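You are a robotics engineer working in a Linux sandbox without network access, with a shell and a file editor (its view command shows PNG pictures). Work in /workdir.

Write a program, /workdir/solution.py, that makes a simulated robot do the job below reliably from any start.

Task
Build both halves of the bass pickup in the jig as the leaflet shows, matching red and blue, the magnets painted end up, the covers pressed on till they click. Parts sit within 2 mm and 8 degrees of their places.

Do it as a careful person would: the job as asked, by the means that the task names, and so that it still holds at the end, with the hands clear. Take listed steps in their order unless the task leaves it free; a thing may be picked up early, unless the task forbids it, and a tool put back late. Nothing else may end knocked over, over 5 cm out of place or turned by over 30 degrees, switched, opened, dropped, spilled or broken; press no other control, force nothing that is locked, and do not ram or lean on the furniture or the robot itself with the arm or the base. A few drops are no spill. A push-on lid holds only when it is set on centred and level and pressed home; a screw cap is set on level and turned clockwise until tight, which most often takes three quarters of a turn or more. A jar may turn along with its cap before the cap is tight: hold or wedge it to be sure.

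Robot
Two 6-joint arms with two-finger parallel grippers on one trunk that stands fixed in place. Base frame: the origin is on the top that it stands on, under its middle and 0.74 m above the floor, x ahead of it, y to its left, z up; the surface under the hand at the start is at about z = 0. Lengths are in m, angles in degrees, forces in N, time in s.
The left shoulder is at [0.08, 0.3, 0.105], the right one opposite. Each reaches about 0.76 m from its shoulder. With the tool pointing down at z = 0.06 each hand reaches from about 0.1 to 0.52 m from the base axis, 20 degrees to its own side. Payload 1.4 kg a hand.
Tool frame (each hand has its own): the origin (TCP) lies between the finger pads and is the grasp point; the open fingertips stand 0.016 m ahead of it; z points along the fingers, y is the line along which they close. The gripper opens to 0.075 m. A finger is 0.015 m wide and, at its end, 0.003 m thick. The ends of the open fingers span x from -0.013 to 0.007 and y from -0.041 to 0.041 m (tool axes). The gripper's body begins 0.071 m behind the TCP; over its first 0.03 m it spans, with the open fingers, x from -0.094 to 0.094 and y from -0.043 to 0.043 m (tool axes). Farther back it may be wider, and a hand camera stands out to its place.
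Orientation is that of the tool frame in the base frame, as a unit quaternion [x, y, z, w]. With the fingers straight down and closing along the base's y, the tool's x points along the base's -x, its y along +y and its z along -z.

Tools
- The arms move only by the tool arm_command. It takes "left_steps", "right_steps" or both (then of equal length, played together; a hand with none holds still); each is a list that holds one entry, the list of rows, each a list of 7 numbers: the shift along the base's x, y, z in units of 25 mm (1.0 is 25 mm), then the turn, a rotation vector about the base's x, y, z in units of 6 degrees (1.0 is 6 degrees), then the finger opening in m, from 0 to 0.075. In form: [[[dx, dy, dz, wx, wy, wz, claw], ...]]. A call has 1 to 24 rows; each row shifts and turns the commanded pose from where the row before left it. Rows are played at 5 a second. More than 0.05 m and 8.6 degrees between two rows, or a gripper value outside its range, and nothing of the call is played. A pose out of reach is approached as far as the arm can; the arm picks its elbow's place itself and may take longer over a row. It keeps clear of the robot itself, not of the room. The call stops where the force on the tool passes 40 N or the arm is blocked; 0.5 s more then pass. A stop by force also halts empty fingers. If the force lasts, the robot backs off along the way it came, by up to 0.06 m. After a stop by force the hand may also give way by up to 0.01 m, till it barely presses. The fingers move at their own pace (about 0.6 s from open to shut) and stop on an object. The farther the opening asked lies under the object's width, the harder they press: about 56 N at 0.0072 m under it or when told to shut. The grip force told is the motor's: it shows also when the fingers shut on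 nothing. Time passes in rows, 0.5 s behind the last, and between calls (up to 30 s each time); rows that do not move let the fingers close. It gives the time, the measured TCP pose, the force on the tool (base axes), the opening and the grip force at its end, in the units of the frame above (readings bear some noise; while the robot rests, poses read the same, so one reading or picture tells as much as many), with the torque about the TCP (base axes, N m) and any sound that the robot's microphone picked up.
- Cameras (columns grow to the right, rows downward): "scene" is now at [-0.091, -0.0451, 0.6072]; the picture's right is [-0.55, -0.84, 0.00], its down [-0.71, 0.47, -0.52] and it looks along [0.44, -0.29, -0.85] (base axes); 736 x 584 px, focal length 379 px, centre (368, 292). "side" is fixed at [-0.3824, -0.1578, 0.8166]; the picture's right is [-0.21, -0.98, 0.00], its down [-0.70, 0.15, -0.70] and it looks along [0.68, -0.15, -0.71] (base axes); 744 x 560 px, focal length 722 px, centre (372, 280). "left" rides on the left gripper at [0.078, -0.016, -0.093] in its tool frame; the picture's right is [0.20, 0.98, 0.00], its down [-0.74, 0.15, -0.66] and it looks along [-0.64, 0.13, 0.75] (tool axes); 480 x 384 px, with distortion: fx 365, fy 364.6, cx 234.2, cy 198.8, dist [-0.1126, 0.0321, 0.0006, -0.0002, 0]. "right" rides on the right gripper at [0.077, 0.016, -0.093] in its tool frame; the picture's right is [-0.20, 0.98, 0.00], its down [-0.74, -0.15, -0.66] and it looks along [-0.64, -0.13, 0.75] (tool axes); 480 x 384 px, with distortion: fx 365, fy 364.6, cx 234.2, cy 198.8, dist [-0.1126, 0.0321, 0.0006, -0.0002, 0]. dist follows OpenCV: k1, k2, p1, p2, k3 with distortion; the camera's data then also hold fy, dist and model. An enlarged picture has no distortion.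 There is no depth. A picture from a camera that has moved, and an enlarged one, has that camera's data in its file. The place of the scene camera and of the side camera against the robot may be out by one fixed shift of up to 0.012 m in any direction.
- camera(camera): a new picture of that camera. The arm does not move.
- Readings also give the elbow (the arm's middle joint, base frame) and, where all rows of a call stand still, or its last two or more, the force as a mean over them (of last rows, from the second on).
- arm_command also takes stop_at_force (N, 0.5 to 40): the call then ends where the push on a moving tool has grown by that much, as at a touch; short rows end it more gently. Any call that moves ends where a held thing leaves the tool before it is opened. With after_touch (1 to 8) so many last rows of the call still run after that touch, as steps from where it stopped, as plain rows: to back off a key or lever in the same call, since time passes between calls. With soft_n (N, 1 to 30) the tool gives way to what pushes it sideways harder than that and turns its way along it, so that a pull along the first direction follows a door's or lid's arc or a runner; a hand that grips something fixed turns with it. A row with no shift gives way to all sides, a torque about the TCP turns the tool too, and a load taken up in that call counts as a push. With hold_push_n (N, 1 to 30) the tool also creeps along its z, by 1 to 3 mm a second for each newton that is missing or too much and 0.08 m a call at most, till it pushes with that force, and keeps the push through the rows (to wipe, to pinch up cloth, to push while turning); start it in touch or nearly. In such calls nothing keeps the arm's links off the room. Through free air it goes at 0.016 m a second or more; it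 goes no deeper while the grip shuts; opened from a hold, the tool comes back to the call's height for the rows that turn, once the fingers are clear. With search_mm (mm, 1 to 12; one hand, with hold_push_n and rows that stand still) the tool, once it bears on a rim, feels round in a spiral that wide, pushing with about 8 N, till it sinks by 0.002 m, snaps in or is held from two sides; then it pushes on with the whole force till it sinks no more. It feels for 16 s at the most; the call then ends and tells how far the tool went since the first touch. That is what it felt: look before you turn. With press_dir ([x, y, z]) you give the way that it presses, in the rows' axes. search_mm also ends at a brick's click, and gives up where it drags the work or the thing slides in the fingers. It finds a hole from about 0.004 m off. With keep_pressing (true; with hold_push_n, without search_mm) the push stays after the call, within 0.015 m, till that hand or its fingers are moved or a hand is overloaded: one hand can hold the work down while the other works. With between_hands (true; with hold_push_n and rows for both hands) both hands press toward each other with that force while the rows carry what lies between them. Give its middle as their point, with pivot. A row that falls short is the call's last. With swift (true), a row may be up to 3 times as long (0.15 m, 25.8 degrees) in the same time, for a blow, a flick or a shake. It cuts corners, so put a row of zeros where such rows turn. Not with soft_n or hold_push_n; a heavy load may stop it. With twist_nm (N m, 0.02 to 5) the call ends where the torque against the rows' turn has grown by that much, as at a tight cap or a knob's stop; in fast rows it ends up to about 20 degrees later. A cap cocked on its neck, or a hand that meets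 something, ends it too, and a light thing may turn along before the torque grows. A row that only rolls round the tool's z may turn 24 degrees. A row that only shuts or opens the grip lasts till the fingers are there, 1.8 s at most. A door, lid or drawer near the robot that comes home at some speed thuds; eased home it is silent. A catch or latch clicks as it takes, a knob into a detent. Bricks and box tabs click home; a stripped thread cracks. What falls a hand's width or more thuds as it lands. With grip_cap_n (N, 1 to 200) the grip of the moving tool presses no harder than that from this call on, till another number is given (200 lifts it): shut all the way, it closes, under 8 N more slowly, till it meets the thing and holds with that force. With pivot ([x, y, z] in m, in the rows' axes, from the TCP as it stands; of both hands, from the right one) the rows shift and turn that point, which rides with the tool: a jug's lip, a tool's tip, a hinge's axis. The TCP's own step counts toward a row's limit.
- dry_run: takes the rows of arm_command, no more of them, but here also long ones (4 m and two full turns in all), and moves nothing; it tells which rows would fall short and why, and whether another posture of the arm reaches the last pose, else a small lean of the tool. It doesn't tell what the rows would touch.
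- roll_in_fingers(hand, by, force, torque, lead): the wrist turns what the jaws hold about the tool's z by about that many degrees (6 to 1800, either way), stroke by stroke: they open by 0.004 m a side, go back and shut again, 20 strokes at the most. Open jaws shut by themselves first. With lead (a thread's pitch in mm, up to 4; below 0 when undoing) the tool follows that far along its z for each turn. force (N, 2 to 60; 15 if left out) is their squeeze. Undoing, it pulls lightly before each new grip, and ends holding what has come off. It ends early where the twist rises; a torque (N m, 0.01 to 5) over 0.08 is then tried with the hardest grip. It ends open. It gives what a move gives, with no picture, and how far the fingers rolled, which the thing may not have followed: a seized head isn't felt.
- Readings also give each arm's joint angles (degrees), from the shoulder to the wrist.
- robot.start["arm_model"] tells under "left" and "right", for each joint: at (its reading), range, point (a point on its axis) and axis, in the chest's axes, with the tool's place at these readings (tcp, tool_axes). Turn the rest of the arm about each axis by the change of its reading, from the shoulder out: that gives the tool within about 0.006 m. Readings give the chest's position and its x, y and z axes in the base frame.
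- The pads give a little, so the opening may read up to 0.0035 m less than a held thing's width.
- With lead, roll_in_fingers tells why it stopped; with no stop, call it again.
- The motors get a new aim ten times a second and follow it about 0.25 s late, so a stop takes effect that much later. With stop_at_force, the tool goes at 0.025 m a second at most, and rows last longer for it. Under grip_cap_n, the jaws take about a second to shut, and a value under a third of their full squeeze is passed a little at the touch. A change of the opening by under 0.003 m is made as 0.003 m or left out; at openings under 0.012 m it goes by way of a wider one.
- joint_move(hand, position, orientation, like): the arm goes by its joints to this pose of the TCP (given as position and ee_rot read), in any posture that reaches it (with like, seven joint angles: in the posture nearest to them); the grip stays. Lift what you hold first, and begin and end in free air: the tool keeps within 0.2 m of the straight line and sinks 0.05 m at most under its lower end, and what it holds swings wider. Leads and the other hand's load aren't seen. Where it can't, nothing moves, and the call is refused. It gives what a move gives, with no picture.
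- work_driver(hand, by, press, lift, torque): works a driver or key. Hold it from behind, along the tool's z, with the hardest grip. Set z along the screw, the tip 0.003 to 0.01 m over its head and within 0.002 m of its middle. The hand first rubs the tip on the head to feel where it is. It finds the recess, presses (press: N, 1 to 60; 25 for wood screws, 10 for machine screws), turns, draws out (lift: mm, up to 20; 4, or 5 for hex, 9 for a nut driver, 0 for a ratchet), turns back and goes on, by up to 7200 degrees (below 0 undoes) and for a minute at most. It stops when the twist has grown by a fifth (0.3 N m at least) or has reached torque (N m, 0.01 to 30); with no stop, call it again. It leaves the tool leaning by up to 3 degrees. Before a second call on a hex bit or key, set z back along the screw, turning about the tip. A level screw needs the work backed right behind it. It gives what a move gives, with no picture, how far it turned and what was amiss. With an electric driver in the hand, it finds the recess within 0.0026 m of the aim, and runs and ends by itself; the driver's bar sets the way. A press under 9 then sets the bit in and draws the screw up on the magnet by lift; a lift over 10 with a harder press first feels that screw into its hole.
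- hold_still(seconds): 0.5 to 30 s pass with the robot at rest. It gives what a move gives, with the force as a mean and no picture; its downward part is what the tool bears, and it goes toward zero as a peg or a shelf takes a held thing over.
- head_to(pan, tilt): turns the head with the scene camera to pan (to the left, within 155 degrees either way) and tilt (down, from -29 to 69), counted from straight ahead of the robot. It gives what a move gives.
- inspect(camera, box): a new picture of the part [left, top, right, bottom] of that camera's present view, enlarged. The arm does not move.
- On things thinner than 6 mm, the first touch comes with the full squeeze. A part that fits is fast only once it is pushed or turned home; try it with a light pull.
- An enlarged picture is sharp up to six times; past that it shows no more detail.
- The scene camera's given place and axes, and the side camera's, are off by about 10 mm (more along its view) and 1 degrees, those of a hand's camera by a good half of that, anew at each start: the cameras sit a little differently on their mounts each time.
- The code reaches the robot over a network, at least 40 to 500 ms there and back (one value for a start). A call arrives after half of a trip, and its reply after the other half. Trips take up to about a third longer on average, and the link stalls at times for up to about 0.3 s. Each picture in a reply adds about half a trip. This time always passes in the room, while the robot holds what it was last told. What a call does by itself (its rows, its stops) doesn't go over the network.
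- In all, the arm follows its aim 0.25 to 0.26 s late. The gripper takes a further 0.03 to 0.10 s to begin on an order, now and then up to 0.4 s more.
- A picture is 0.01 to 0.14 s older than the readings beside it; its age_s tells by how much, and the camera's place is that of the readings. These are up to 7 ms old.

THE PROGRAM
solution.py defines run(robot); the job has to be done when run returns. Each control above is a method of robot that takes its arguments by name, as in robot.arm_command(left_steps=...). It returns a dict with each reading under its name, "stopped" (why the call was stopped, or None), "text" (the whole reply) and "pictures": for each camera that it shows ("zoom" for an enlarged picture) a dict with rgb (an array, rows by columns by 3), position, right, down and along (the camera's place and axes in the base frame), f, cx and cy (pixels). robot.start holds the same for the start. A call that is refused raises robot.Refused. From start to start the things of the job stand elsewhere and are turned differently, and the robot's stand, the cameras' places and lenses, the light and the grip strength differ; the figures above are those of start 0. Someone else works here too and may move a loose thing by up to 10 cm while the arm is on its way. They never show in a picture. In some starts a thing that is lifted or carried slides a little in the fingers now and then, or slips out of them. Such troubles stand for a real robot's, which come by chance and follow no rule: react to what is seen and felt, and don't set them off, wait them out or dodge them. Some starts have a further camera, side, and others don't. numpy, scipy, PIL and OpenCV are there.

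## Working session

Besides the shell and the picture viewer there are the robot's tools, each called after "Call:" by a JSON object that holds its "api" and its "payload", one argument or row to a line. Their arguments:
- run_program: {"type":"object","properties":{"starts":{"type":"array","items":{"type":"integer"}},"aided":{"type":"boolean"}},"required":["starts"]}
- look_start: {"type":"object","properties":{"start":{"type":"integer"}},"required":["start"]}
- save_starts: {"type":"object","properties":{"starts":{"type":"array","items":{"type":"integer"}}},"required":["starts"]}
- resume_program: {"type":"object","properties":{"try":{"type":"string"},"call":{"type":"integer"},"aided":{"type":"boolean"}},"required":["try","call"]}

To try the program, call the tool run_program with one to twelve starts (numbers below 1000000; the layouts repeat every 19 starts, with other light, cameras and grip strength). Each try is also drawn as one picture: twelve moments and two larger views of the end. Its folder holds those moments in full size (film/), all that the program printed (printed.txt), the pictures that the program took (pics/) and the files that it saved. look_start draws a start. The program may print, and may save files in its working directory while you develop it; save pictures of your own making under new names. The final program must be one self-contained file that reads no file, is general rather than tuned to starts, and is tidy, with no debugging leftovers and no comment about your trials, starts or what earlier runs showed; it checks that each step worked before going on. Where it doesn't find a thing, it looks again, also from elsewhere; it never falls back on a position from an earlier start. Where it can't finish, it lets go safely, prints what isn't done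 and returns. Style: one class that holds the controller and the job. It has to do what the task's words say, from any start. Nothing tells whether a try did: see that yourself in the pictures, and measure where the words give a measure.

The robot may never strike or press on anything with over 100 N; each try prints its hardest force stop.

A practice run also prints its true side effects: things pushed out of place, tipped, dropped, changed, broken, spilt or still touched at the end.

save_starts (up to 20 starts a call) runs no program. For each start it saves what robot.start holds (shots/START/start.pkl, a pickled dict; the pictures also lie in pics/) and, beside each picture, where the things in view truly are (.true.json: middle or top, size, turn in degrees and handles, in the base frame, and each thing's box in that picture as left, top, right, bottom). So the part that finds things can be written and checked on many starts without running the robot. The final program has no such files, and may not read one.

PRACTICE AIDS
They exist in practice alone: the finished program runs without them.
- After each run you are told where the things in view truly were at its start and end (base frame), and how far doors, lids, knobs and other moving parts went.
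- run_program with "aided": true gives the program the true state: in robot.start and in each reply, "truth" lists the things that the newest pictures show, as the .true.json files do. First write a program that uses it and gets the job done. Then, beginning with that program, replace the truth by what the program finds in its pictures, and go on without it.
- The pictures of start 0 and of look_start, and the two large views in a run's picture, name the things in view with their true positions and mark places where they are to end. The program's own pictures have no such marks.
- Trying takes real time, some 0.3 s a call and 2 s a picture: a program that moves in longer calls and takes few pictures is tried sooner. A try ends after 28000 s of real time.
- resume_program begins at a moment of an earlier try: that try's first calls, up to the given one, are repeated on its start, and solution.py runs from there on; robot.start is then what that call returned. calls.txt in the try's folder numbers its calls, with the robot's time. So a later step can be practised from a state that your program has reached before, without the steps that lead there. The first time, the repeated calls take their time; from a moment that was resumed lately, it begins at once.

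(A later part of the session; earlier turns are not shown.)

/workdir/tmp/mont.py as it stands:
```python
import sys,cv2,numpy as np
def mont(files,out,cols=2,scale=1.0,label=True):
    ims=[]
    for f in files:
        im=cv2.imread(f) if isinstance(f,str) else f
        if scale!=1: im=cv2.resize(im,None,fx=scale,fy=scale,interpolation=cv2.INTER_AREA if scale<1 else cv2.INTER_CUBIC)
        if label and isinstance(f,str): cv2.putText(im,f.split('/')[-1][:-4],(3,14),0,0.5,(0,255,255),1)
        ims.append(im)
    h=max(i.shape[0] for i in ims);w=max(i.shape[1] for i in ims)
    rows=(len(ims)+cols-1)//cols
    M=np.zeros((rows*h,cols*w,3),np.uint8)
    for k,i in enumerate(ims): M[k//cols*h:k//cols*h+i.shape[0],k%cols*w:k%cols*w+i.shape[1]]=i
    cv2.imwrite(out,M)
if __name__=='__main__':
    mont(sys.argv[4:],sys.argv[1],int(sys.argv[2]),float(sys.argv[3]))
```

View /workdir/tmp/a.png

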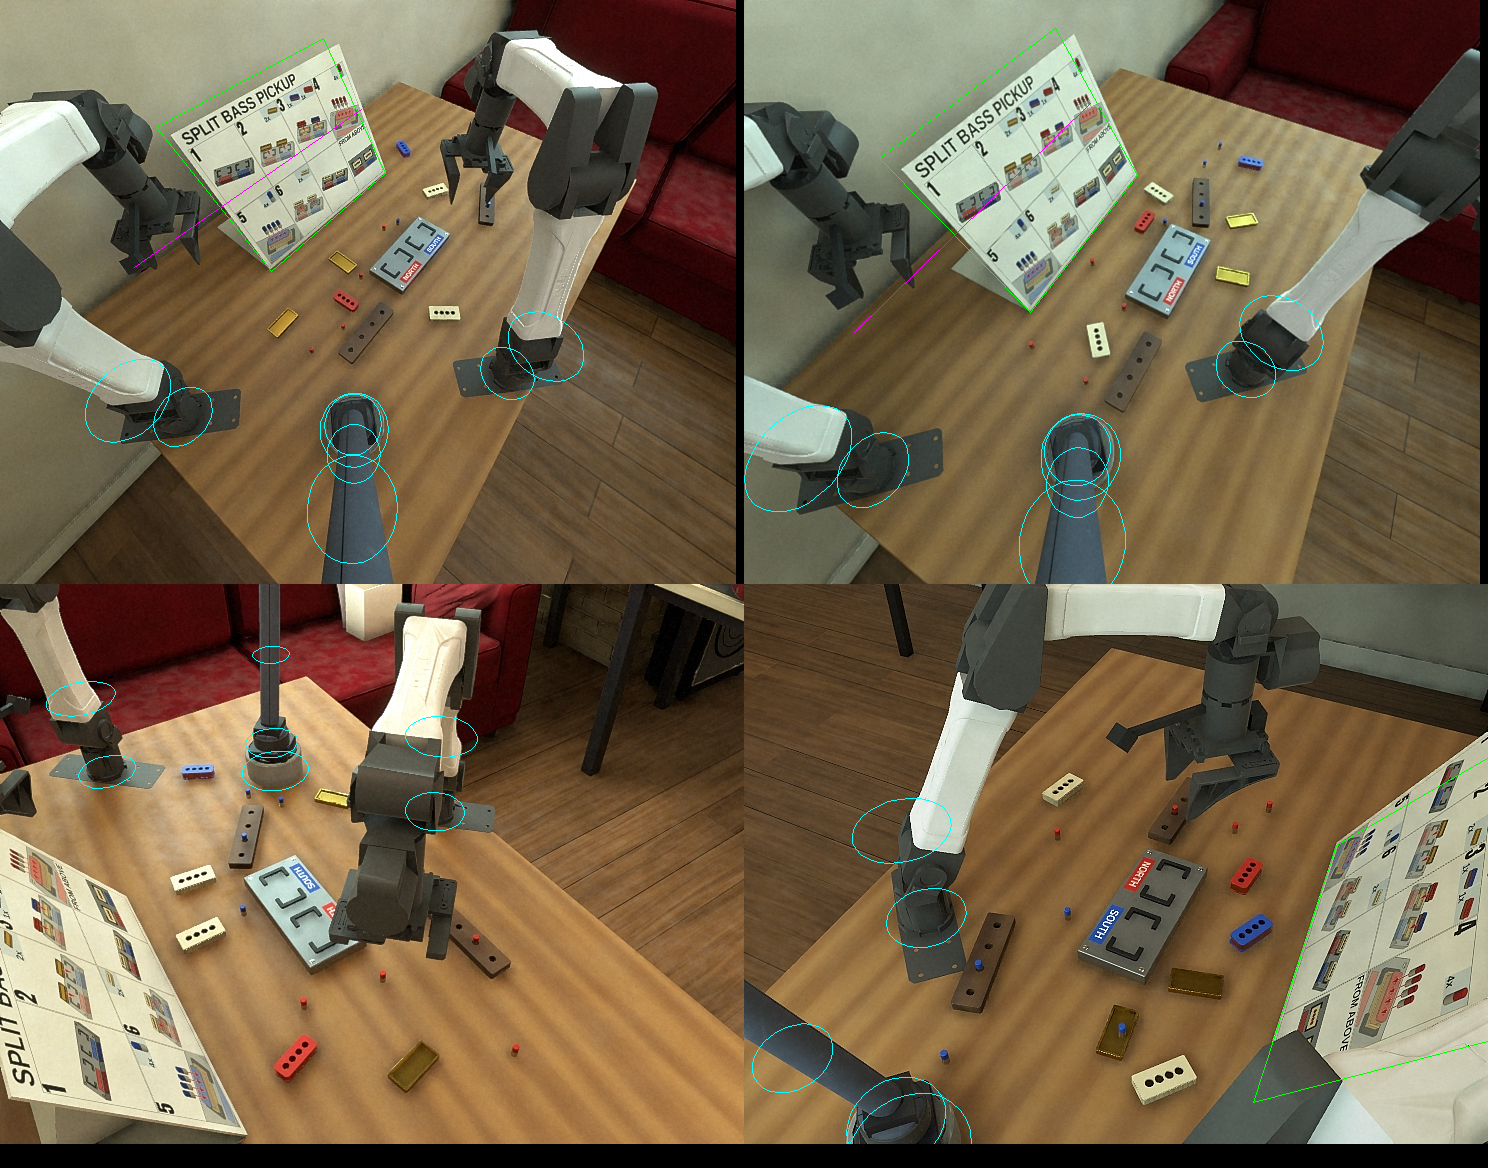

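```bash
cd /workdir && ls -la . src dev tmp | head -120 && cat src/a_geometry.py && cat src/b_edges.py
```

```text
.:
total 48
drwxr-xr-x  9 agent agent  4096 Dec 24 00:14 .
drwxr-xr-x 22 root  root   4096 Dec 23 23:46 ..
drwxr-xr-x  2 agent agent  4096 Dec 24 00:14 dev
drwxr-xr-x  2 agent agent  4096 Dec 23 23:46 pics
drwxr-xr-x 13 agent agent  4096 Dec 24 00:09 runs
drwxr-xr-x 21 agent agent  4096 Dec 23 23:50 shots
-rw-r--r--  1 agent agent 10528 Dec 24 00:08 solution.py
drwxr-xr-x  2 agent agent  4096 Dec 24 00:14 src
drwxr-xr-x  3 agent agent  4096 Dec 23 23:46 start0
drwxr-xr-x  2 agent agent  4096 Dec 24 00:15 tmp

dev:
total 24
drwxr-xr-x 2 agent agent 4096 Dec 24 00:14 .
drwxr-xr-x 9 agent agent 4096 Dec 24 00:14 ..
-rw-r--r-- 1 agent agent 3097 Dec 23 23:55 kin0.py
-rw-r--r-- 1 agent agent 2673 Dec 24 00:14 tools.py
-rw-r--r-- 1 agent agent 5660 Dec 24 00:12 vis0.py

src:
total 20
drwxr-xr-x 2 agent agent 4096 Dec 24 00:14 .
drwxr-xr-x 9 agent agent 4096 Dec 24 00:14 ..
-rw-r--r-- 1 agent agent 2663 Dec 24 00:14 a_geometry.py
-rw-r--r-- 1 agent agent 7641 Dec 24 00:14 b_edges.py

tmp:
total 29540
drwxr-xr-x 2 agent agent     4096 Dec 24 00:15 .
drwxr-xr-x 9 agent agent     4096 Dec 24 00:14 ..
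-rw-r--r-- 1 agent agent 13844618 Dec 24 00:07 S15.pkl
-rw-r--r-- 1 agent agent  2715089 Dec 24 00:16 a.png
-rw-r--r-- 1 agent agent  1087140 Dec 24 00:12 b.png
-rw-r--r-- 1 agent agent    85029 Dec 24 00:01 c.png
-rw-r--r-- 1 agent agent     2109 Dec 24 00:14 fing.py
-rw-r--r-- 1 agent agent      505 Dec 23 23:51 lst.py
-rw-r--r-- 1 agent agent  2641269 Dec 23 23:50 m0.png
-rw-r--r-- 1 agent agent  2752850 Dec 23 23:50 m1.png
-rw-r--r-- 1 agent agent  2572346 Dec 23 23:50 m2.png
-rw-r--r-- 1 agent agent  2658224 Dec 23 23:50 m3.png
-rw-r--r-- 1 agent agent  1811483 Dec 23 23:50 m4.png
-rw-r--r-- 1 agent agent      768 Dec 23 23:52 mont.py
-rw-r--r-- 1 agent agent    27710 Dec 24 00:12 nudge.pkl
-rw-r--r-- 1 agent agent     2838 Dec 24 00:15 parts.py
-rw-r--r-- 1 agent agent      573 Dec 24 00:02 plot.py
-rw-r--r-- 1 agent agent     1343 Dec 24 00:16 t.py
"""Builds both halves of the split bass pickup in its jig.

Lengths are in millimetres and angles in radians, except at the calls to the robot.
Poses are 4x4 matrices. A part's frame lies in the middle of its underside, x along its length.
"""
from types import SimpleNamespace

import cv2
import numpy as np
from scipy.optimize import least_squares
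from scipy.spatial import ConvexHull
from scipy.spatial.transform import Rotation

DEG = np.pi / 180
inv = np.linalg.inv
norm = np.linalg.norm


# ---------------------------------------------------------------- geometry

def pose(x=0.0, y=0.0, z=0.0, rx=0.0, ry=0.0, rz=0.0):
    """The pose with this position and rotation vector."""
    result = np.eye(4)
    result[:3, :3] = cv2.Rodrigues(np.array([rx, ry, rz], float))[0]
    result[:3, 3] = x, y, z
    return result


def coordinates(frame):
    """Position and rotation vector of a pose."""
    r = frame[:3, :3]
    skew = np.array([r[2, 1] - r[1, 2], r[0, 2] - r[2, 0], r[1, 0] - r[0, 1]]) / 2
    sine, cosine = norm(skew), (np.trace(r) - 1) / 2
    if cosine < -0.9:
        return np.r_[frame[:3, 3], Rotation.from_matrix(r).as_rotvec()]
    return np.r_[frame[:3, 3], skew * np.arctan2(sine, cosine) / max(sine, 1e-15)]


def apply(frame, points):
    return np.asarray(points, float) @ frame[:3, :3].T + frame[:3, 3]


def raised(frame, height):
    return pose(z=height) @ frame


def heading(frame):
    return np.arctan2(frame[1, 0], frame[0, 0])


def lean(frame):
    """Angle between the frame's z and the vertical."""
    return np.arccos(np.clip(frame[2, 2], -1, 1))


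def wrap(angle, period=2 * np.pi):
    return (angle + period / 2) % period - period / 2


def box(half_x, half_y, low, high):
    return np.array([(x, y, z) for x in (-half_x, half_x) for y in (-half_y, half_y) for z in (low, high)], float)


def planes(corners):
    """The bounding planes (outward normal, offset) of a convex body."""
    return np.unique(ConvexHull(corners).equations.round(6), axis=0)


def outside(body, points):
    """How far at least each point lies outside a convex body given by its planes."""
    return (points @ body[:, :3].T + body[:, 3]).max(axis=-1)


def hidden(points, bodies, margin=0.5):
    """Which points (camera frame) lie behind one of the convex bodies."""
    result = np.zeros(len(points), bool)
    for body in bodies:
        slope = points @ body[:, :3].T
        crossing = (margin - body[:, 3]) / np.where(slope == 0, 1e-9, slope)
        enter = np.where(slope < 0, crossing, 0).max(axis=1)
        leave = np.where(slope >= 0, crossing, 1).min(axis=1)
        result |= enter < np.minimum(leave, 1)
    return result


# ---------------------------------------------------------------- fitting edge models to pictures
# An edge model has a row for each sample: point, tangent (the inside lies to its left as the
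# camera sees it) and the colour direction in which the inside differs (zeros for any).

ANY = np.zeros(3)
DARK = np.array([-0.58, -0.58, -0.58])
REDDER = np.array([0.75, -0.6, -0.15])
BLUER = np.array([-0.65, -0.1, 0.75])


def make_view(picture):
    """A picture with its lens data and the camera pose that the robot reports."""
    axes = np.array([picture["right"], picture["down"], picture["along"]]).T
    rgb = np.asarray(picture["rgb"], np.float32)
    return SimpleNamespace(
        rgb=cv2.GaussianBlur(rgb, (0, 0), 0.8),
        size=np.array(rgb.shape[1::-1]),
        focal=np.array([picture["f"], picture.get("fy", picture["f"])]),
        centre=np.array([picture["cx"], picture["cy"]]) - 0.5,
        dist=np.array(picture.get("dist", np.zeros(5)), float),
        pose=pose(*np.array(picture["position"]) * 1000, *Rotation.from_matrix(axes).as_rotvec()))


def project(view, points):
    """Pixels of points in the camera frame."""
    depth = np.maximum(points[..., 2], 1.0)
    x, y = np.clip(points[..., 0] / depth, -9, 9), np.clip(points[..., 1] / depth, -9, 9)
    if view.dist.any():
        k1, k2, p1, p2, k3 = view.dist
        r = np.minimum(x * x + y * y, 2.0)
        gain = 1 + r * (k1 + r * (k2 + r * k3))
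        x, y = x * gain + 2 * p1 * x * y + p2 * (r + 2 * x * x), y * gain + 2 * p2 * x * y + p1 * (r + 2 * y * y)
    return np.stack([x, y], axis=-1) * view.focal + view.centre


def rays(view, pixels):
    """Directions (camera frame, depth 1) of pixels."""
    flat = (np.reshape(pixels, (-1, 1, 2)) - view.centre) / view.focal
    flat = cv2.undistortPoints(flat, np.eye(3), view.dist)[:, 0]
    return np.c_[flat, np.ones(len(flat))]


def on_plane(view, pixels, height):
    """Where the pixels' rays meet the level plane at that height."""
    along = rays(view, pixels) @ view.pose[:3, :3].T
    return view.pose[:3, 3] + along * (height - view.pose[2, 3]) / np.minimum(along[:, 2:], -1e-3)


def in_picture(view, pixels, border=4):
    return ((pixels > border) & (pixels < view.size - 1 - border)).all(axis=-1)


def sample(image, pixels):
    pixels = np.asarray(pixels, np.float32)
    return cv2.remap(image, pixels[..., 0], pixels[..., 1], cv2.INTER_LINEAR, borderMode=cv2.BORDER_REPLICATE)


def line_edge(start, end, count, colour=ANY):
    start, end = np.array(start, float), np.array(end, float)
    points = np.linspace(start, end, count + 2)[1:-1]
    return np.c_[points, np.tile(np.r_[(end - start) / norm(end - start), colour], (count, 1))]


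def circle_edge(x, radius, z, colour, count=24):
    angle = (np.arange(count) + 0.5) * 2 * np.pi / count
    c, s = np.cos(angle), np.sin(angle)
    return np.c_[x + radius * c, radius * s, np.full(count, z), -s, c, 0 * c, np.tile(colour, (count, 1))]


def rectangle_edge(a, b, z, colour, corner=0.0, spacing=2.0):
    """The straight sides of a rectangle with half sizes a, b and rounded corners."""
    c, d = a - corner, b - corner
    sides = (((-c, -b), (c, -b), c), ((a, -d), (a, d), d), ((c, b), (-c, b), c), ((-a, d), (-a, -d), d))
    return np.vstack([line_edge((*p, z), (*q, z), int(2 * half / spacing), colour) for p, q, half in sides])


def moved(edges, frame):
    return np.c_[apply(frame, edges[:, :3]), edges[:, 3:6] @ frame[:3, :3].T, edges[:, 6:]]


def facing(edges, eye):
    """Cosine between the line of sight and the upright wall under each sample of a level edge."""
    sight = eye - edges[:, :3]
    return (sight[:, 0] * edges[:, 4] - sight[:, 1] * edges[:, 3]) / norm(sight, axis=1)


def silhouette(top_edges, foot, eye):
    """The outline of an upright prism: its foot where the wall faces the eye, else its top."""
    result = top_edges.copy()
    result[facing(top_edges, eye) > 0, 2] = foot
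    return result


def find_edges(view, edges, reach):
    """Seeks each sample (camera frame) across its edge: pixel found, normal, and whether found."""
    pixels = project(view, edges[:, :3])
    along = project(view, edges[:, :3] + 0.1 * edges[:, 3:6]) - pixels
    along /= norm(along, axis=1, keepdims=True) + 1e-12
    across = np.c_[-along[:, 1], along[:, 0]]
    steps = np.arange(-reach - 2, reach + 3)
    line = pixels[:, None] + across[:, None] * steps[:, None]
    profile = sum(sample(view.rgb, line + shift * along[:, None]) for shift in (-1.5, 0, 1.5)) / 3
    change = (profile[:, :-2] - profile[:, 2:]) / 2
    colour = edges[:, None, 6:]
    score = np.where(colour.any(axis=2), (change * colour).sum(axis=2), norm(change, axis=2))
    middle = score[:, 1:-1]
    peaks = middle * ((middle >= score[:, :-2]) & (middle > score[:, 2:])) * np.exp(-0.5 * (steps[2:-2] / reach) ** 2)
    rows, best = np.arange(len(edges)), peaks.argmax(axis=1)
    before, at, after = (score[rows, best + i] for i in range(3))
    offset = steps[2:-2][best] + np.clip(0.5 * (before - after) / np.minimum(before - 2 * at + after, -1e-6), -1, 1)
    return pixels + across * offset[:, None], across, peaks[rows, best] > 2.5


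def fit_edges(views, model, guess, spread, reaches, blockers=(), anchor=None):
    """Fits a thing's pose (camera frame) to the views of one camera position.

    model(eye) gives the edges, spread how far each of the thing's six coordinates may lie from
    the anchor (the guess, unless given), reaches the search distance of each round. The result
    has the pose, its information matrix, the count of matched samples and their share.
    """
    frame, anchor = guess, guess if anchor is None else anchor
    prior = np.diag(np.asarray(spread, float) ** -2)
    nudges = [pose(*(1e-5 * axis)) for axis in np.eye(6)]
    failed = SimpleNamespace(pose=guess, information=prior, count=0, share=0.0)
    for reach in reaches:
        edges = model(inv(frame)[:3, 3])
        edges = edges[~hidden(apply(frame, edges[:, :3]), blockers)]
        matches, total = [], 0
        for view in views:
            seen = edges[in_picture(view, project(view, apply(frame, edges[:, :3])))]
            if len(seen):
                scale = view.focal[0] / max(np.median(apply(frame, seen[:, :3])[:, 2]), 50)
                pixels, across, found = find_edges(view, moved(seen, frame), int(np.clip(reach * scale, 2, 40)))
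                matches.append((view, seen[found, :3], pixels[found], across[found], scale))
                total += len(seen)
        if sum(len(match[1]) for match in matches) < 8:
            return failed
        scales = np.concatenate([np.full(len(match[1]), match[4]) for match in matches])
        noise = np.hypot(0.5, 0.1 * scales)

        def misses(trial):
            return np.concatenate([((project(view, apply(trial, points)) - pixels) * across).sum(axis=1)
                                   for view, points, pixels, across, _ in matches])

        miss = misses(frame)
        slope = np.stack([(misses(frame @ nudge) - miss) / 1e-5 for nudge in nudges], axis=1)
        for step in range(5):
            width = np.maximum(0.6 * reach * scales * 0.65 ** step, 1.3 * noise)
            weight = 1 / (noise * (1 + (miss / width) ** 2)) ** 2
            information = slope.T @ (slope * weight[:, None]) + prior
            pull = slope.T @ (weight * miss) + prior @ coordinates(inv(anchor) @ frame)
            frame = frame @ pose(*-np.linalg.solve(information, pull))
            miss = misses(frame)
    count = int((np.abs(miss) < 1.6 * noise).sum())
    return SimpleNamespace(pose=frame, information=information, count=count, share=count / total)
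```

```bash
cd /workdir && cat dev/kin0.py && cat dev/tools.py && cat tmp/fing.py && cat tmp/parts.py
```

```text
import numpy as np, cv2, time, pickle
from scipy.spatial.transform import Rotation as Rot
JO=[0,1,3,4,5,6]
def rod(v):
    return cv2.Rodrigues(np.asarray(v,float))[0]
def rotvec(R):
    return Rot.from_matrix(R).as_rotvec()
class Arm:
    def __init__(s,start,name,robot=None):
        m=start['arm_model'][name]; s.name=name; s.robot=robot
        ch=np.round(start['chest position'],3)
        s.q0=np.radians(m['at'])[JO]; s.lim=np.radians(m['range'])[JO]
        s.pt=np.array(m['point'])[JO]+ch; s.ax=np.array(m['axis'])[JO]; s.ax/=np.linalg.norm(s.ax,axis=1)[:,None]
        s.p0=np.array(m['tcp'])+ch; s.R0=Rot.from_matrix(np.array(m['tool_axes']).T).as_matrix()
        s.qc=s.q0.copy(); s.q=s.q0.copy(); s.g=0.075; s.log=[]
    def fk(s,q,jac=False):
        R=np.eye(3);t=np.zeros(3);A=[];P=[]
        for i in range(6):
            A.append(R@s.ax[i]);P.append(R@s.pt[i]+t)
            Ri=rod(s.ax[i]*(q[i]-s.q0[i])); t=t+R@(s.pt[i]-Ri@s.pt[i]); R=R@Ri
        p=R@s.p0+t;R=R@s.R0
        if not jac: return p,R
        A=np.array(A);P=np.array(P)
        return p,R,np.vstack([np.cross(A,p-P).T,A.T])
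    def ik(s,p,R,q=None):
        q=(s.qc if q is None else q).copy()
        for it in range(100):
            p1,R1,J=s.fk(q,True)
            e=np.r_[p-p1,rotvec(R@R1.T)]
            if np.abs(e).max()<1e-7: return q
            d=np.linalg.solve(J.T@J+1e-6*np.eye(6),J.T@e)
            q=np.clip(q+d*min(1,0.3/np.abs(d).max()),s.lim[:,0]+.02,s.lim[:,1]-.02)
        return None
    def read(s,r):
        n=s.name
        q=np.radians(r[n+'_joint angles'])[JO]
        p,R,J=s.fk(q,True)
        e=np.r_[np.array(r[n+'_position'])-p,rotvec(Rot.from_quat(r[n+'_ee_rot']).as_matrix()@R.T)]
        W=np.r_[[1/1e-4]*3,[1/8e-4]*3]
        A=np.vstack([J*W[:,None],np.eye(6)/6e-4])
        s.q=q+np.linalg.lstsq(A,np.r_[e*W,np.zeros(6)],rcond=None)[0]
        s.r=r
        return e
    def play(s,qs,g=None,**k):
        if g is not None: s.g=g
        qs=list(qs)
        while qs:
            part,qs=qs[:24],qs[24:]
            rows=[];p0,R0=s.fk(s.qc)
            for q in part:
                p,R=s.fk(q)
                rows.append([*map(float,(p-p0)/.025),*map(float,np.degrees(rotvec(R@R0.T))/6),float(s.g)]);p0,R0=p,R
            r=s.robot.arm_command(**{s.name+'_steps':[rows]},**k)
            s.qc=part[-1].copy(); s.read(r)
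            s.log.append(dict(qs=np.array(part),q=s.q.copy(),r={a:b for a,b in r.items() if a not in('pictures','truth')}))
            if r['stopped']: print('STOPPED',r['stopped'])
        return r
    def path(s,q,q0=None,sp=1.):
        q0=s.qc if q0 is None else q0
        n=1
        while True:
            qs=[q0+(q-q0)*i/n for i in range(n+1)];P=[s.fk(x) for x in qs]
            if all(np.linalg.norm(a[0]-b[0])<.045*sp and np.linalg.norm(rotvec(a[1]@b[1].T))<.14*sp for a,b in zip(P,P[1:])): return qs[1:]
            n+=1
def down(yaw,tilt=0,side=0):
    # yaw: heading of -x tool; tilt: fingers lean towards heading
    return rod([0,0,np.radians(yaw)])@rod([np.radians(side),0,0])@rod([0,-np.radians(tilt),0])@np.diag([-1.,1,-1])
import sys,glob,pickle,json,os
sys.path[:0]=['/workdir/tmp','/workdir/dev']
from mont import mont
for _f in sorted(glob.glob('/workdir/src/[a-y]_*.py')): exec(compile(open(_f).read(),_f,'exec'))
np.set_printoptions(precision=2,suppress=True,linewidth=200)
U=np.array([1,1,1,1/DEG,1/DEG,1/DEG])
def drawv(view,items,s=1,blockers=(),crop=None):
    im=cv2.resize(np.clip(view.rgb[:,:,::-1],0,255).astype(np.uint8),None,fx=s,fy=s,interpolation=cv2.INTER_CUBIC)
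    cols=[(0,255,0),(255,255,0),(255,0,255),(0,255,255)];al=[]
    for k,(T,model) in enumerate(items):
        P=apply(T,model(inv(T)[:3,3])[:,:3]);P=P[~hidden(P,blockers)]
        for u in project(view,P):
            cv2.circle(im,tuple(int(x) for x in ((u+.5)*s-.5)*16),12,cols[k%4],-1,cv2.LINE_AA,4);al.append(u*s)
    if crop:
        c=np.clip(np.mean(al,0)-np.array(crop)/2,0,np.array(im.shape[1::-1])-crop).astype(int);im=im[c[1]:c[1]+crop[1],c[0]:c[0]+crop[0]].copy()
    return im
def shape_fit(groups,model,d,keys,reps=3,spread=(50,50,50,.3,.3,.3)):
    """groups: list of dict(items=[(view,arg)],T,anchor); model(eye,d,arg)"""
    from scipy.optimize._numdiff import approx_derivative
    d=dict(d);nk=len(keys)
    for rep in range(reps):
        obs=[]
        for gi,g in enumerate(groups):
            eye=inv(g['T'])[:3,3]
            for v,arg in g['items']:
                e,vis=model(eye,d,arg);e=moved(e,g['T']);px,ac,ok=find_edges(v,e,max(2,(reps-rep)*2))
                obs.append((gi,v,arg,eye,px,ac,ok&vis&in_picture(v,project(v,e[:,:3]))))
        def res(x):
            dd=dict(d,**dict(zip(keys,x)));r=[];Ts=[g['T']@pose(*x[nk+6*i:][:6]/[1,1,1,100,100,100]) for i,g in enumerate(groups)]
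            for gi,v,arg,eye,px,ac,ok in obs: r.append(((project(v,apply(Ts[gi],model(eye,dd,arg)[0][:,:3]))-px)*ac).sum(1)[ok])
            return np.concatenate(r+[coordinates(inv(g['anchor'])@T)/spread*.3 for g,T in zip(groups,Ts)])
        sp=np.zeros((sum(o[-1].sum() for o in obs)+6*len(groups),nk+6*len(groups)));sp[:,:nk]=1;k=0
        for o in obs: sp[k:k+o[-1].sum(),nk+6*o[0]:][:,:6]=1;k+=o[-1].sum()
        for i in range(len(groups)): sp[k+6*i:k+6*i+6,nk+6*i:][:,:6]=1
        jac=lambda x:approx_derivative(res,x,method='2-point',abs_step=1e-4,sparsity=sp).toarray()
        r=least_squares(res,np.r_[[d[k] for k in keys],np.zeros(6*len(groups))],jac=jac,loss='cauchy',f_scale=.5*(reps-rep),max_nfev=15)
        d.update(zip(keys,r.x))
        for i,g in enumerate(groups): g['T']=g['T']@pose(*r.x[nk+6*i:][:6]/[1,1,1,100,100,100])
    print({k:round(float(v),2) for k,v in d.items()},'med',np.median(np.abs(r.fun)).round(3),'inl',(np.abs(r.fun)<.7).mean().round(2))
    return d
exec(open('/workdir/dev/tools.py').read())
def model(eye,d,gap):
    E=[];V=[]
    for s in (1,-1):
        P=lambda x,t,z:(x,s*(gap/2+t),z)
        inner=s*eye[1]<gap/2-3
        L=[(P(d['x2'],d['t2'],-45),P(d['x1'],d['t1'],-8),20,True),(P(d['x1'],d['t1b'],0),P(d['x0'],d['t0'],14),12,True),(P(7,d['ti'],d['zt']),P(-4,d['ti'],d['zt']),8,inner),(P(d['r0'],d['ti'],13),P(d['r1'],d['ti'],-30),20,inner),(P(7,d['ti']+2,d['ze']),P(7,d['ti'],d['ze']),2,True)]
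        for a,b,n,v in L:
            E.append(line_edge(*((b,a) if s<0 else (a,b)),n,DARK));V+=[v]*n
    return np.vstack(E),np.array(V)
def tool(st,n):
    return pose(*np.array(st[n+'_position'])*1000,*Rotation.from_quat(st[n+'_ee_rot']).as_rotvec())
G=[]
for n in (53,34):
    st,SS=pickle.load(open(f'runs/007_start{n}/shots.pkl','rb'))
    A=inv(make_view(st['pictures']['left']).pose)@tool(st,'left')
    G.append(dict(items=[(make_view(s['pic']),s['gap']*1000) for s in SS if s['tag'][0] in 'fg'],T=A,anchor=A))
d=dict(x2=7,x1=7,x0=7,t2=19,t1=7,t1b=5,t0=2.7,ti=0,zt=16,ze=15.5,r0=-7.7,r1=-46)
def pre(g,d):
    v,gap=[i for i in g['items'] if i[1]>70][-1]
    fs=[fit_edges([v],lambda e:model(e,d,gap)[0],pose(x,y)@g['anchor'],[5,5,5,.01,.01,.01],(5,3,2,1),anchor=g['anchor']) for x in(-5,0,5) for y in(-5,0,5)]
    f=max(fs,key=lambda f:f.count);g['T']=f.pose;return f.share
print([pre(g,d) for g in G])
keys=['t2','t1','t1b','t0','ti','ze','r0','r1']
d=shape_fit(G,model,d,keys,4,[5,5,5,.007,.007,.007])
for i in range(19):
    st=pickle.load(open(f'shots/{i}/start.pkl','rb'))
    for n in ('left','right'):
        v=make_view(st['pictures'][n]);A=inv(v.pose)@tool(st,n);g=dict(items=[(v,75.)],T=A,anchor=A)
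        if pre(g,d)>.75: G.append(g)
print(len(G))
d=shape_fit(G,model,d,keys+['x1','x2'],2,[5,5,5,.007,.007,.007])
C=np.array([np.r_[(inv(g['T'])-inv(g['anchor']))[:3,3],coordinates(inv(g['T'])@g['anchor'])[3:]/DEG] for g in G]);print(C[:2],C.mean(0),C.std(0),np.abs(C).max(0))
mont([drawv(v,[(g['T'],lambda e:(lambda m:m[0][m[1]])(model(e,d,gap)))],1) for g in G[:5] for v,gap in g['items'][-4:-2] or g['items']][:6],'tmp/a.png',3)
exec(open('/workdir/dev/tools.py').read())
S={s['tag']:s for s in pickle.load(open('runs/005_start15/shots.pkl','rb'))}
def init(tag,px,a,b,z):
    v=make_view(S[tag+'z']['pic'])
    ok,r,t=cv2.solvePnP(np.array([(-a,-b,z),(a,-b,z),(a,b,z),(-a,b,z)],float),rays(v,np.array(px,float))[:,:2].copy(),np.eye(3),None,flags=cv2.SOLVEPNP_SQPNP)
    T=pose(*t.ravel(),*r.ravel());return dict(items=[(v,0)],T=T,anchor=T)
def pack(L): return np.vstack([l[0] for l in L]),np.concatenate([np.zeros(len(l[0]),bool)|l[1] for l in L])
def plate(eye,d,_):
    o=rectangle_edge(31,15,8,ANY,2);f=facing(o,eye);i0=facing(rectangle_edge(29,13,8,ANY,1),eye)
    inn=lambda z:rectangle_edge(29,13,z,ANY,1)*[d['a']/29,d['b']/13,*[1]*7]
    return pack([(o,True),(rectangle_edge(31,15,d['z0'],ANY,2),f>.15),(inn(8),i0<-.15),(inn(d['fl']),i0<-.3)])
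def holes(eye,d,z,t):
    L=[]
    for k in (-1.5,-.5,.5,1.5):
        f=facing(circle_edge(k*11,4.5,z,DARK),eye)
        L+=[(circle_edge(k*d['p'],d['r'],z,DARK),True)]
        if t: L+=[(circle_edge(k*d['p'],d['r'],z-d['t'],DARK),f<-.35)]
    return L
def cover(eye,d,_):
    o=rectangle_edge(31,15,d['z1'],-DARK,2);f=facing(rectangle_edge(31,15,12,-DARK,2),eye)
    return pack([(o,f<0),(rectangle_edge(31,15,0,-DARK,2),f>0)]+holes(eye,d,12,1))
def coil(eye,d,_):
    o=rectangle_edge(28,12,14,REDDER,6);f=facing(o,eye)
    return pack([(o,f<0),(rectangle_edge(28,12,0,REDDER,6),f>0),(rectangle_edge(28,12,14-d['t'],-DARK,6),f>0.3)]+holes(eye,d,14,0))
ims=[]
for m,G,d in ((plate,[init('plate',[(166,136),(122,332),(232,353),(299,166)],31,15,8),init('plate2',[(46,265),(268,340),(322,263),(86,170)],31,15,8)],dict(a=29,b=13,fl=3,z0=0)),
  (cover,[init('cover',[(176,143),(127,353),(240,373),(315,177)],31,15,12),init('cover2',[(55,309),(300,346),(335,253),(63,205)],31,15,12)],dict(p=11,r=4.6,t=2,z1=12)),
  (coil,[init('coil',[(62,311),(303,355),(327,277),(80,228)],28,12,14)],dict(p=11,r=4.4,t=1.5))):
    for g in G: g['T']=fit_edges([g['items'][0][0]],lambda e:(lambda x:x[0][x[1]])(m(e,d,0)),g['T'],[9,9,9,.1,.1,.1],(1,.7,.5)).pose
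    d=shape_fit(G,m,d,list(d),1);d=shape_fit(G,m,d,list(d),1)
    ims+=[drawv(g['items'][0][0],[(g['T'],lambda e:(lambda x:x[0][x[1]])(m(e,d,0)))],1.7,crop=(490,440)) for g in G]
mont(ims,'tmp/a.png',3)
# brackets, from enlarged pictures
import vis0
def jig(eye,d,_):
    P,N,W=vis0.jig_model(eye/1000,d);return np.c_[P*1000,-N[:,1],N[:,0],0*N[:,0],W*1.5],np.ones(len(P),bool)
S15={s['tag']:s for s in pickle.load(open('tmp/S15.pkl','rb'))};G=[]
for t in('16','8','0'):
    T=S15['f'+t]['T'].copy();T[:3,3]*=970
    T=fit_edges([make_view(S['f'+t]['pic'])],lambda e:jig(e,vis0.JP,0)[0],T,[9,9,9,.1,.1,.1],(2,1,1)).pose
    G.append(dict(items=[(make_view(S['fz'+t]['pic']),0)],T=T,anchor=T))
shape_fit(G,jig,vis0.JP,['ia','ib','w','h','end'],2,[.05,.05,.01,1e-4,1e-4,1e-4])
```

```bash
cd /workdir && cat dev/vis0.py && cat tmp/mont.py && cat tmp/lst.py
```

```text
import numpy as np, cv2
from scipy.spatial.transform import Rotation as Rot
def K_of(p): return np.array([[p['f'],0,p['cx']],[0,p.get('fy',p['f']),p['cy']],[0,0,1.]])
def D_of(p): return np.array(p.get('dist',np.zeros(5)),float)
def cam_pose(p):
    T=np.eye(4);T[:3,:3]=Rot.from_matrix(np.array([p['right'],p['down'],p['along']]).T).as_matrix();T[:3,3]=p['position'];return T
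def tf(T,P): return np.asarray(P)@T[:3,:3].T+T[:3,3]
def proj(p,Pc):
    x=Pc[...,0]/Pc[...,2];y=Pc[...,1]/Pc[...,2]
    if 'dist' in p:
        k1,k2,p1,p2,k3=p['dist'];r=x*x+y*y;g=1+k1*r+k2*r*r+k3*r**3
        x,y=x*g+2*p1*x*y+p2*(r+2*x*x),y*g+p1*(r+2*y*y)+2*p2*x*y
    return np.stack([p['f']*x+p['cx']-.5,p.get('fy',p['f'])*y+p['cy']-.5],-1)
def expT(v):
    T=np.eye(4);T[:3,:3]=Rot.from_rotvec(v[3:]).as_matrix();T[:3,3]=v[:3];return T
def logT(T): return np.r_[T[:3,3],Rot.from_matrix(T[:3,:3]).as_rotvec()]
inv=np.linalg.inv
def rectify(p,Tco,xr,yr,z,res):
    X,Y=np.meshgrid(np.arange(xr[0],xr[1],res),np.arange(yr[1],yr[0],-res))
    uv=proj(p,tf(Tco,np.stack([X,Y,X*0+z],-1))).astype(np.float32)
    return cv2.remap(p['rgb'],uv[...,0],uv[...,1],cv2.INTER_CUBIC)
LUM=np.array([.33,.34,.33]);RED=np.array([.8,-.4,-.4]);BLUE=np.array([-.6,-.2,.8])
def seg(a,b,n):
    a=np.array(a,float);b=np.array(b,float);t=(np.arange(n)+1)/(n+1)
    P=a+(b-a)*t[:,None];d=(b-a)/np.linalg.norm(b-a)
    return P,np.tile([d[1],-d[0]],(n,1))
def rect(cx,cy,a,b,na,nb,m=0):
    S=[seg((cx-a+m,cy-b),(cx+a-m,cy-b),na),seg((cx+a,cy-b+m),(cx+a,cy+b-m),nb),seg((cx+a-m,cy+b),(cx-a+m,cy+b),na),seg((cx-a,cy+b-m),(cx-a,cy-b+m),nb)]
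    return np.vstack([s[0] for s in S]),np.vstack([s[1] for s in S])
def search(p,T,P,N,W,reach):
    # P n x3 (m), N n x2 outward normals, W n x3 inside-minus-outside colour weights (0: any)
    if '_f' not in p: p['_f']=cv2.GaussianBlur(p['rgb'].astype(np.float32),(0,0),.8)
    Tn=np.c_[-N[:,1],N[:,0],0*N[:,0]]
    uv=proj(p,tf(T,P));t=proj(p,tf(T,P+1e-4*Tn))-uv;t/=np.linalg.norm(t,axis=1)[:,None]
    n=np.c_[-t[:,1],t[:,0]]
    s=np.arange(-reach-2,reach+3)
    prof=0
    for o in (-1.5,0,1.5):
        X=(uv[:,None]+o*t[:,None]+n[:,None]*s[None,:,None]).astype(np.float32)
        prof=prof+cv2.remap(p['_f'],X[...,0],X[...,1],cv2.INTER_LINEAR,borderMode=cv2.BORDER_REPLICATE)/3
    g=(prof[:,:-2]-prof[:,2:])/2
    sc=np.where(np.abs(W).sum(1)[:,None]>0,(g*W[:,None]).sum(2),np.linalg.norm(g,axis=2))
    pk=(sc[:,1:-1]>=sc[:,:-2])&(sc[:,1:-1]>sc[:,2:])
    w=sc[:,1:-1]*pk*np.exp(-.5*(s[2:-2]/reach)**2)
    k=w.argmax(1);i=np.arange(len(P));a,b,c=sc[i,k],sc[i,k+1],sc[i,k+2]
    d=s[2:-2][k]+np.clip(.5*(a-c)/np.minimum(a-2*b+c,-1e-6),-1,1)
    h,wd=p['rgb'].shape[:2]
    ok=(w[i,k]>3)&(uv[:,0]>3)&(uv[:,0]<wd-4)&(uv[:,1]>3)&(uv[:,1]<h-4)
    return uv+n*d[:,None],n,ok
def fit(p,T,model,reaches=(12,8,5,3,2),prior=(.02,.1)):
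    T0=T.copy()
    for r in reaches:
        P,N,W=model(inv(T)[:3,3])
        tg,n,ok=search(p,T,P,N,W,r)
        for it in range(6):
            f=lambda T:((proj(p,tf(T,P))-tg)*n).sum(1)
            e=f(T);J=np.stack([(f(T@expT(d*1e-6))-e)/1e-6 for d in np.eye(6)],1)
            c=max(r*.6*.7**it,.6);w=ok/(1+(e/c)**2)**2
            L=np.diag(np.repeat(prior,3)**-2.)
            T=T@expT(-np.linalg.solve(J.T@(J*w[:,None])+L,J.T@(w*e)+L@logT(inv(T0)@T)))
    return T,f(T),ok
def draw(p,T,model,s=2):
    im=cv2.resize(p['rgb'][:,:,::-1],None,fx=s,fy=s,interpolation=cv2.INTER_CUBIC)
    for u in proj(p,tf(T,model(inv(T)[:3,3])[0])): cv2.circle(im,tuple(int(x) for x in ((u+.5)*s-.5)*16),16,(0,255,0),-1,cv2.LINE_AA,4)
    return im
JP=dict(nx=48,ny=6.1,ia=31.38,ib=15.53,w=5.59,h=3.6,end=17,lx=48,ly=-31.03,la=31.94,lb=9,A=99.2,B=44.53,lz=-.12)
def jig_model(eye,d=JP,d0=JP,outline=True):
    Ps,Ns,Ws=[],[],[]
    def add(P,N,z,W): Ps.append(np.c_[P,np.zeros(len(P))+z]);Ns.append(N);Ws.append(np.tile(W,(len(P),1)))
    def br(d):
        a,b,w,e=d['ia'],d['ib'],d['w'],d['end']
        S=[seg(*x) for x in (((e,-b-w),(a+w-3,-b-w),7),((a+w,-b-w+3),(a+w,b+w-3),14),((a+w-3,b+w),(e,b+w),7),((e,b+w),(e,b),2),((e,b),(a,b),5),((a,b),(a,-b),12),((a,-b),(e,-b),5),((e,-b),(e,-b-w),2))]
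        P=np.vstack([s[0] for s in S]);N=np.vstack([s[1] for s in S]);P=np.vstack([P,-P]);N=np.vstack([N,-N])
        return np.vstack([P+[-d['nx'],d['ny']],P+[d['nx'],d['ny']]]),np.vstack([N,N])
    P0,N=br(d0);face=((eye[:2]*1000-P0)*N).sum(1)>0
    add(br(d)[0],N,np.where(face,0,d['h']),-LUM)
    add(*rect(-d['lx'],d['ly'],d['la'],d['lb'],20,6),d['lz'],RED)
    add(*rect(d['lx'],d['ly'],d['la'],d['lb'],20,6),d['lz'],BLUE)
    if outline:
        P0,N=rect(0,0,d0['A'],d0['B'],30,15);k=((eye[:2]*1000-P0)*N).sum(1)<-20
        add(rect(0,0,d['A'],d['B'],30,15)[0][k],N[k],0,BLUE)
    return np.vstack(Ps)/1000,np.vstack(Ns),np.vstack(Ws)
def jig_coarse(p,T):
    res=.001
    tm=np.zeros((100,210,3),np.float32)
    R=lambda x0,x1,y0,y1,c:cv2.rectangle(tm,(int(x0+105),int(50-y1)),(int(x1+105),int(50-y0)),c,-1)
    for s in (-1,1):
        x=s*49.5;R(x-38,x+38,-16,28,(0,0,1));R(x-32,x+32,-10,22,(0,0,0));R(x-17,x+17,-17,29,(0,0,0));R(x-33,x+33,-41,-23,(1,0,0) if s<0 else (0,1,0))
    tm=cv2.GaussianBlur(tm,(0,0),2);tm-=tm.mean((0,1));best=None
    for dz in (-.015,0,.015):
      for yaw in np.radians(np.arange(-9,10,3)):
        T1=T@expT([0,0,dz,0,0,yaw]);im=rectify(p,T1,(-.145,.145),(-.09,.09),0,res).astype(np.float32)
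        s=im.sum(2)+1
        F=np.dstack([(im[...,0]/s>.58),(im[...,2]/s>.48),(s<200)&(s>2)]).astype(np.float32)
        m=cv2.matchTemplate(F,tm,cv2.TM_CCORR);_,v,_,l=cv2.minMaxLoc(m)
        if best is None or v>best[0]: best=(v,T1@expT([(l[0]-40)*res,(40-l[1])*res,0,0,0,0]))
    return best[1]
import sys,cv2,numpy as np
def mont(files,out,cols=2,scale=1.0,label=True):
    ims=[]
    for f in files:
        im=cv2.imread(f) if isinstance(f,str) else f
        if scale!=1: im=cv2.resize(im,None,fx=scale,fy=scale,interpolation=cv2.INTER_AREA if scale<1 else cv2.INTER_CUBIC)
        if label and isinstance(f,str): cv2.putText(im,f.split('/')[-1][:-4],(3,14),0,0.5,(0,255,255),1)
        ims.append(im)
    h=max(i.shape[0] for i in ims);w=max(i.shape[1] for i in ims)
    rows=(len(ims)+cols-1)//cols
    M=np.zeros((rows*h,cols*w,3),np.uint8)
    for k,i in enumerate(ims): M[k//cols*h:k//cols*h+i.shape[0],k%cols*w:k%cols*w+i.shape[1]]=i
    cv2.imwrite(out,M)
if __name__=='__main__':
    mont(sys.argv[4:],sys.argv[1],int(sys.argv[2]),float(sys.argv[3]))
import json,numpy as np,cv2
S=700
tiles=[]
allim=np.full((1100,900,3),255,np.uint8)
for i in range(19):
    th=json.load(open(f'shots/{i}/pics/000_scene.true.json'))['things']
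    s=''
    for t in th:
        c=t['centre']
        dl=np.hypot(c[0]-.06,c[1]-.3);dr=np.hypot(c[0]-.06,c[1]+.3)
        n=''.join(w[0] for w in t['name'].split())
        s+=f" {n}({c[0]*1000:.0f},{c[1]*1000:.0f},{t['foot_top_z'][0]*1000:.0f}{',T%d'%t['tilt'] if t['tilt'] else ''}|{dl*100:.0f},{dr*100:.0f})"
    print(i,s)
```

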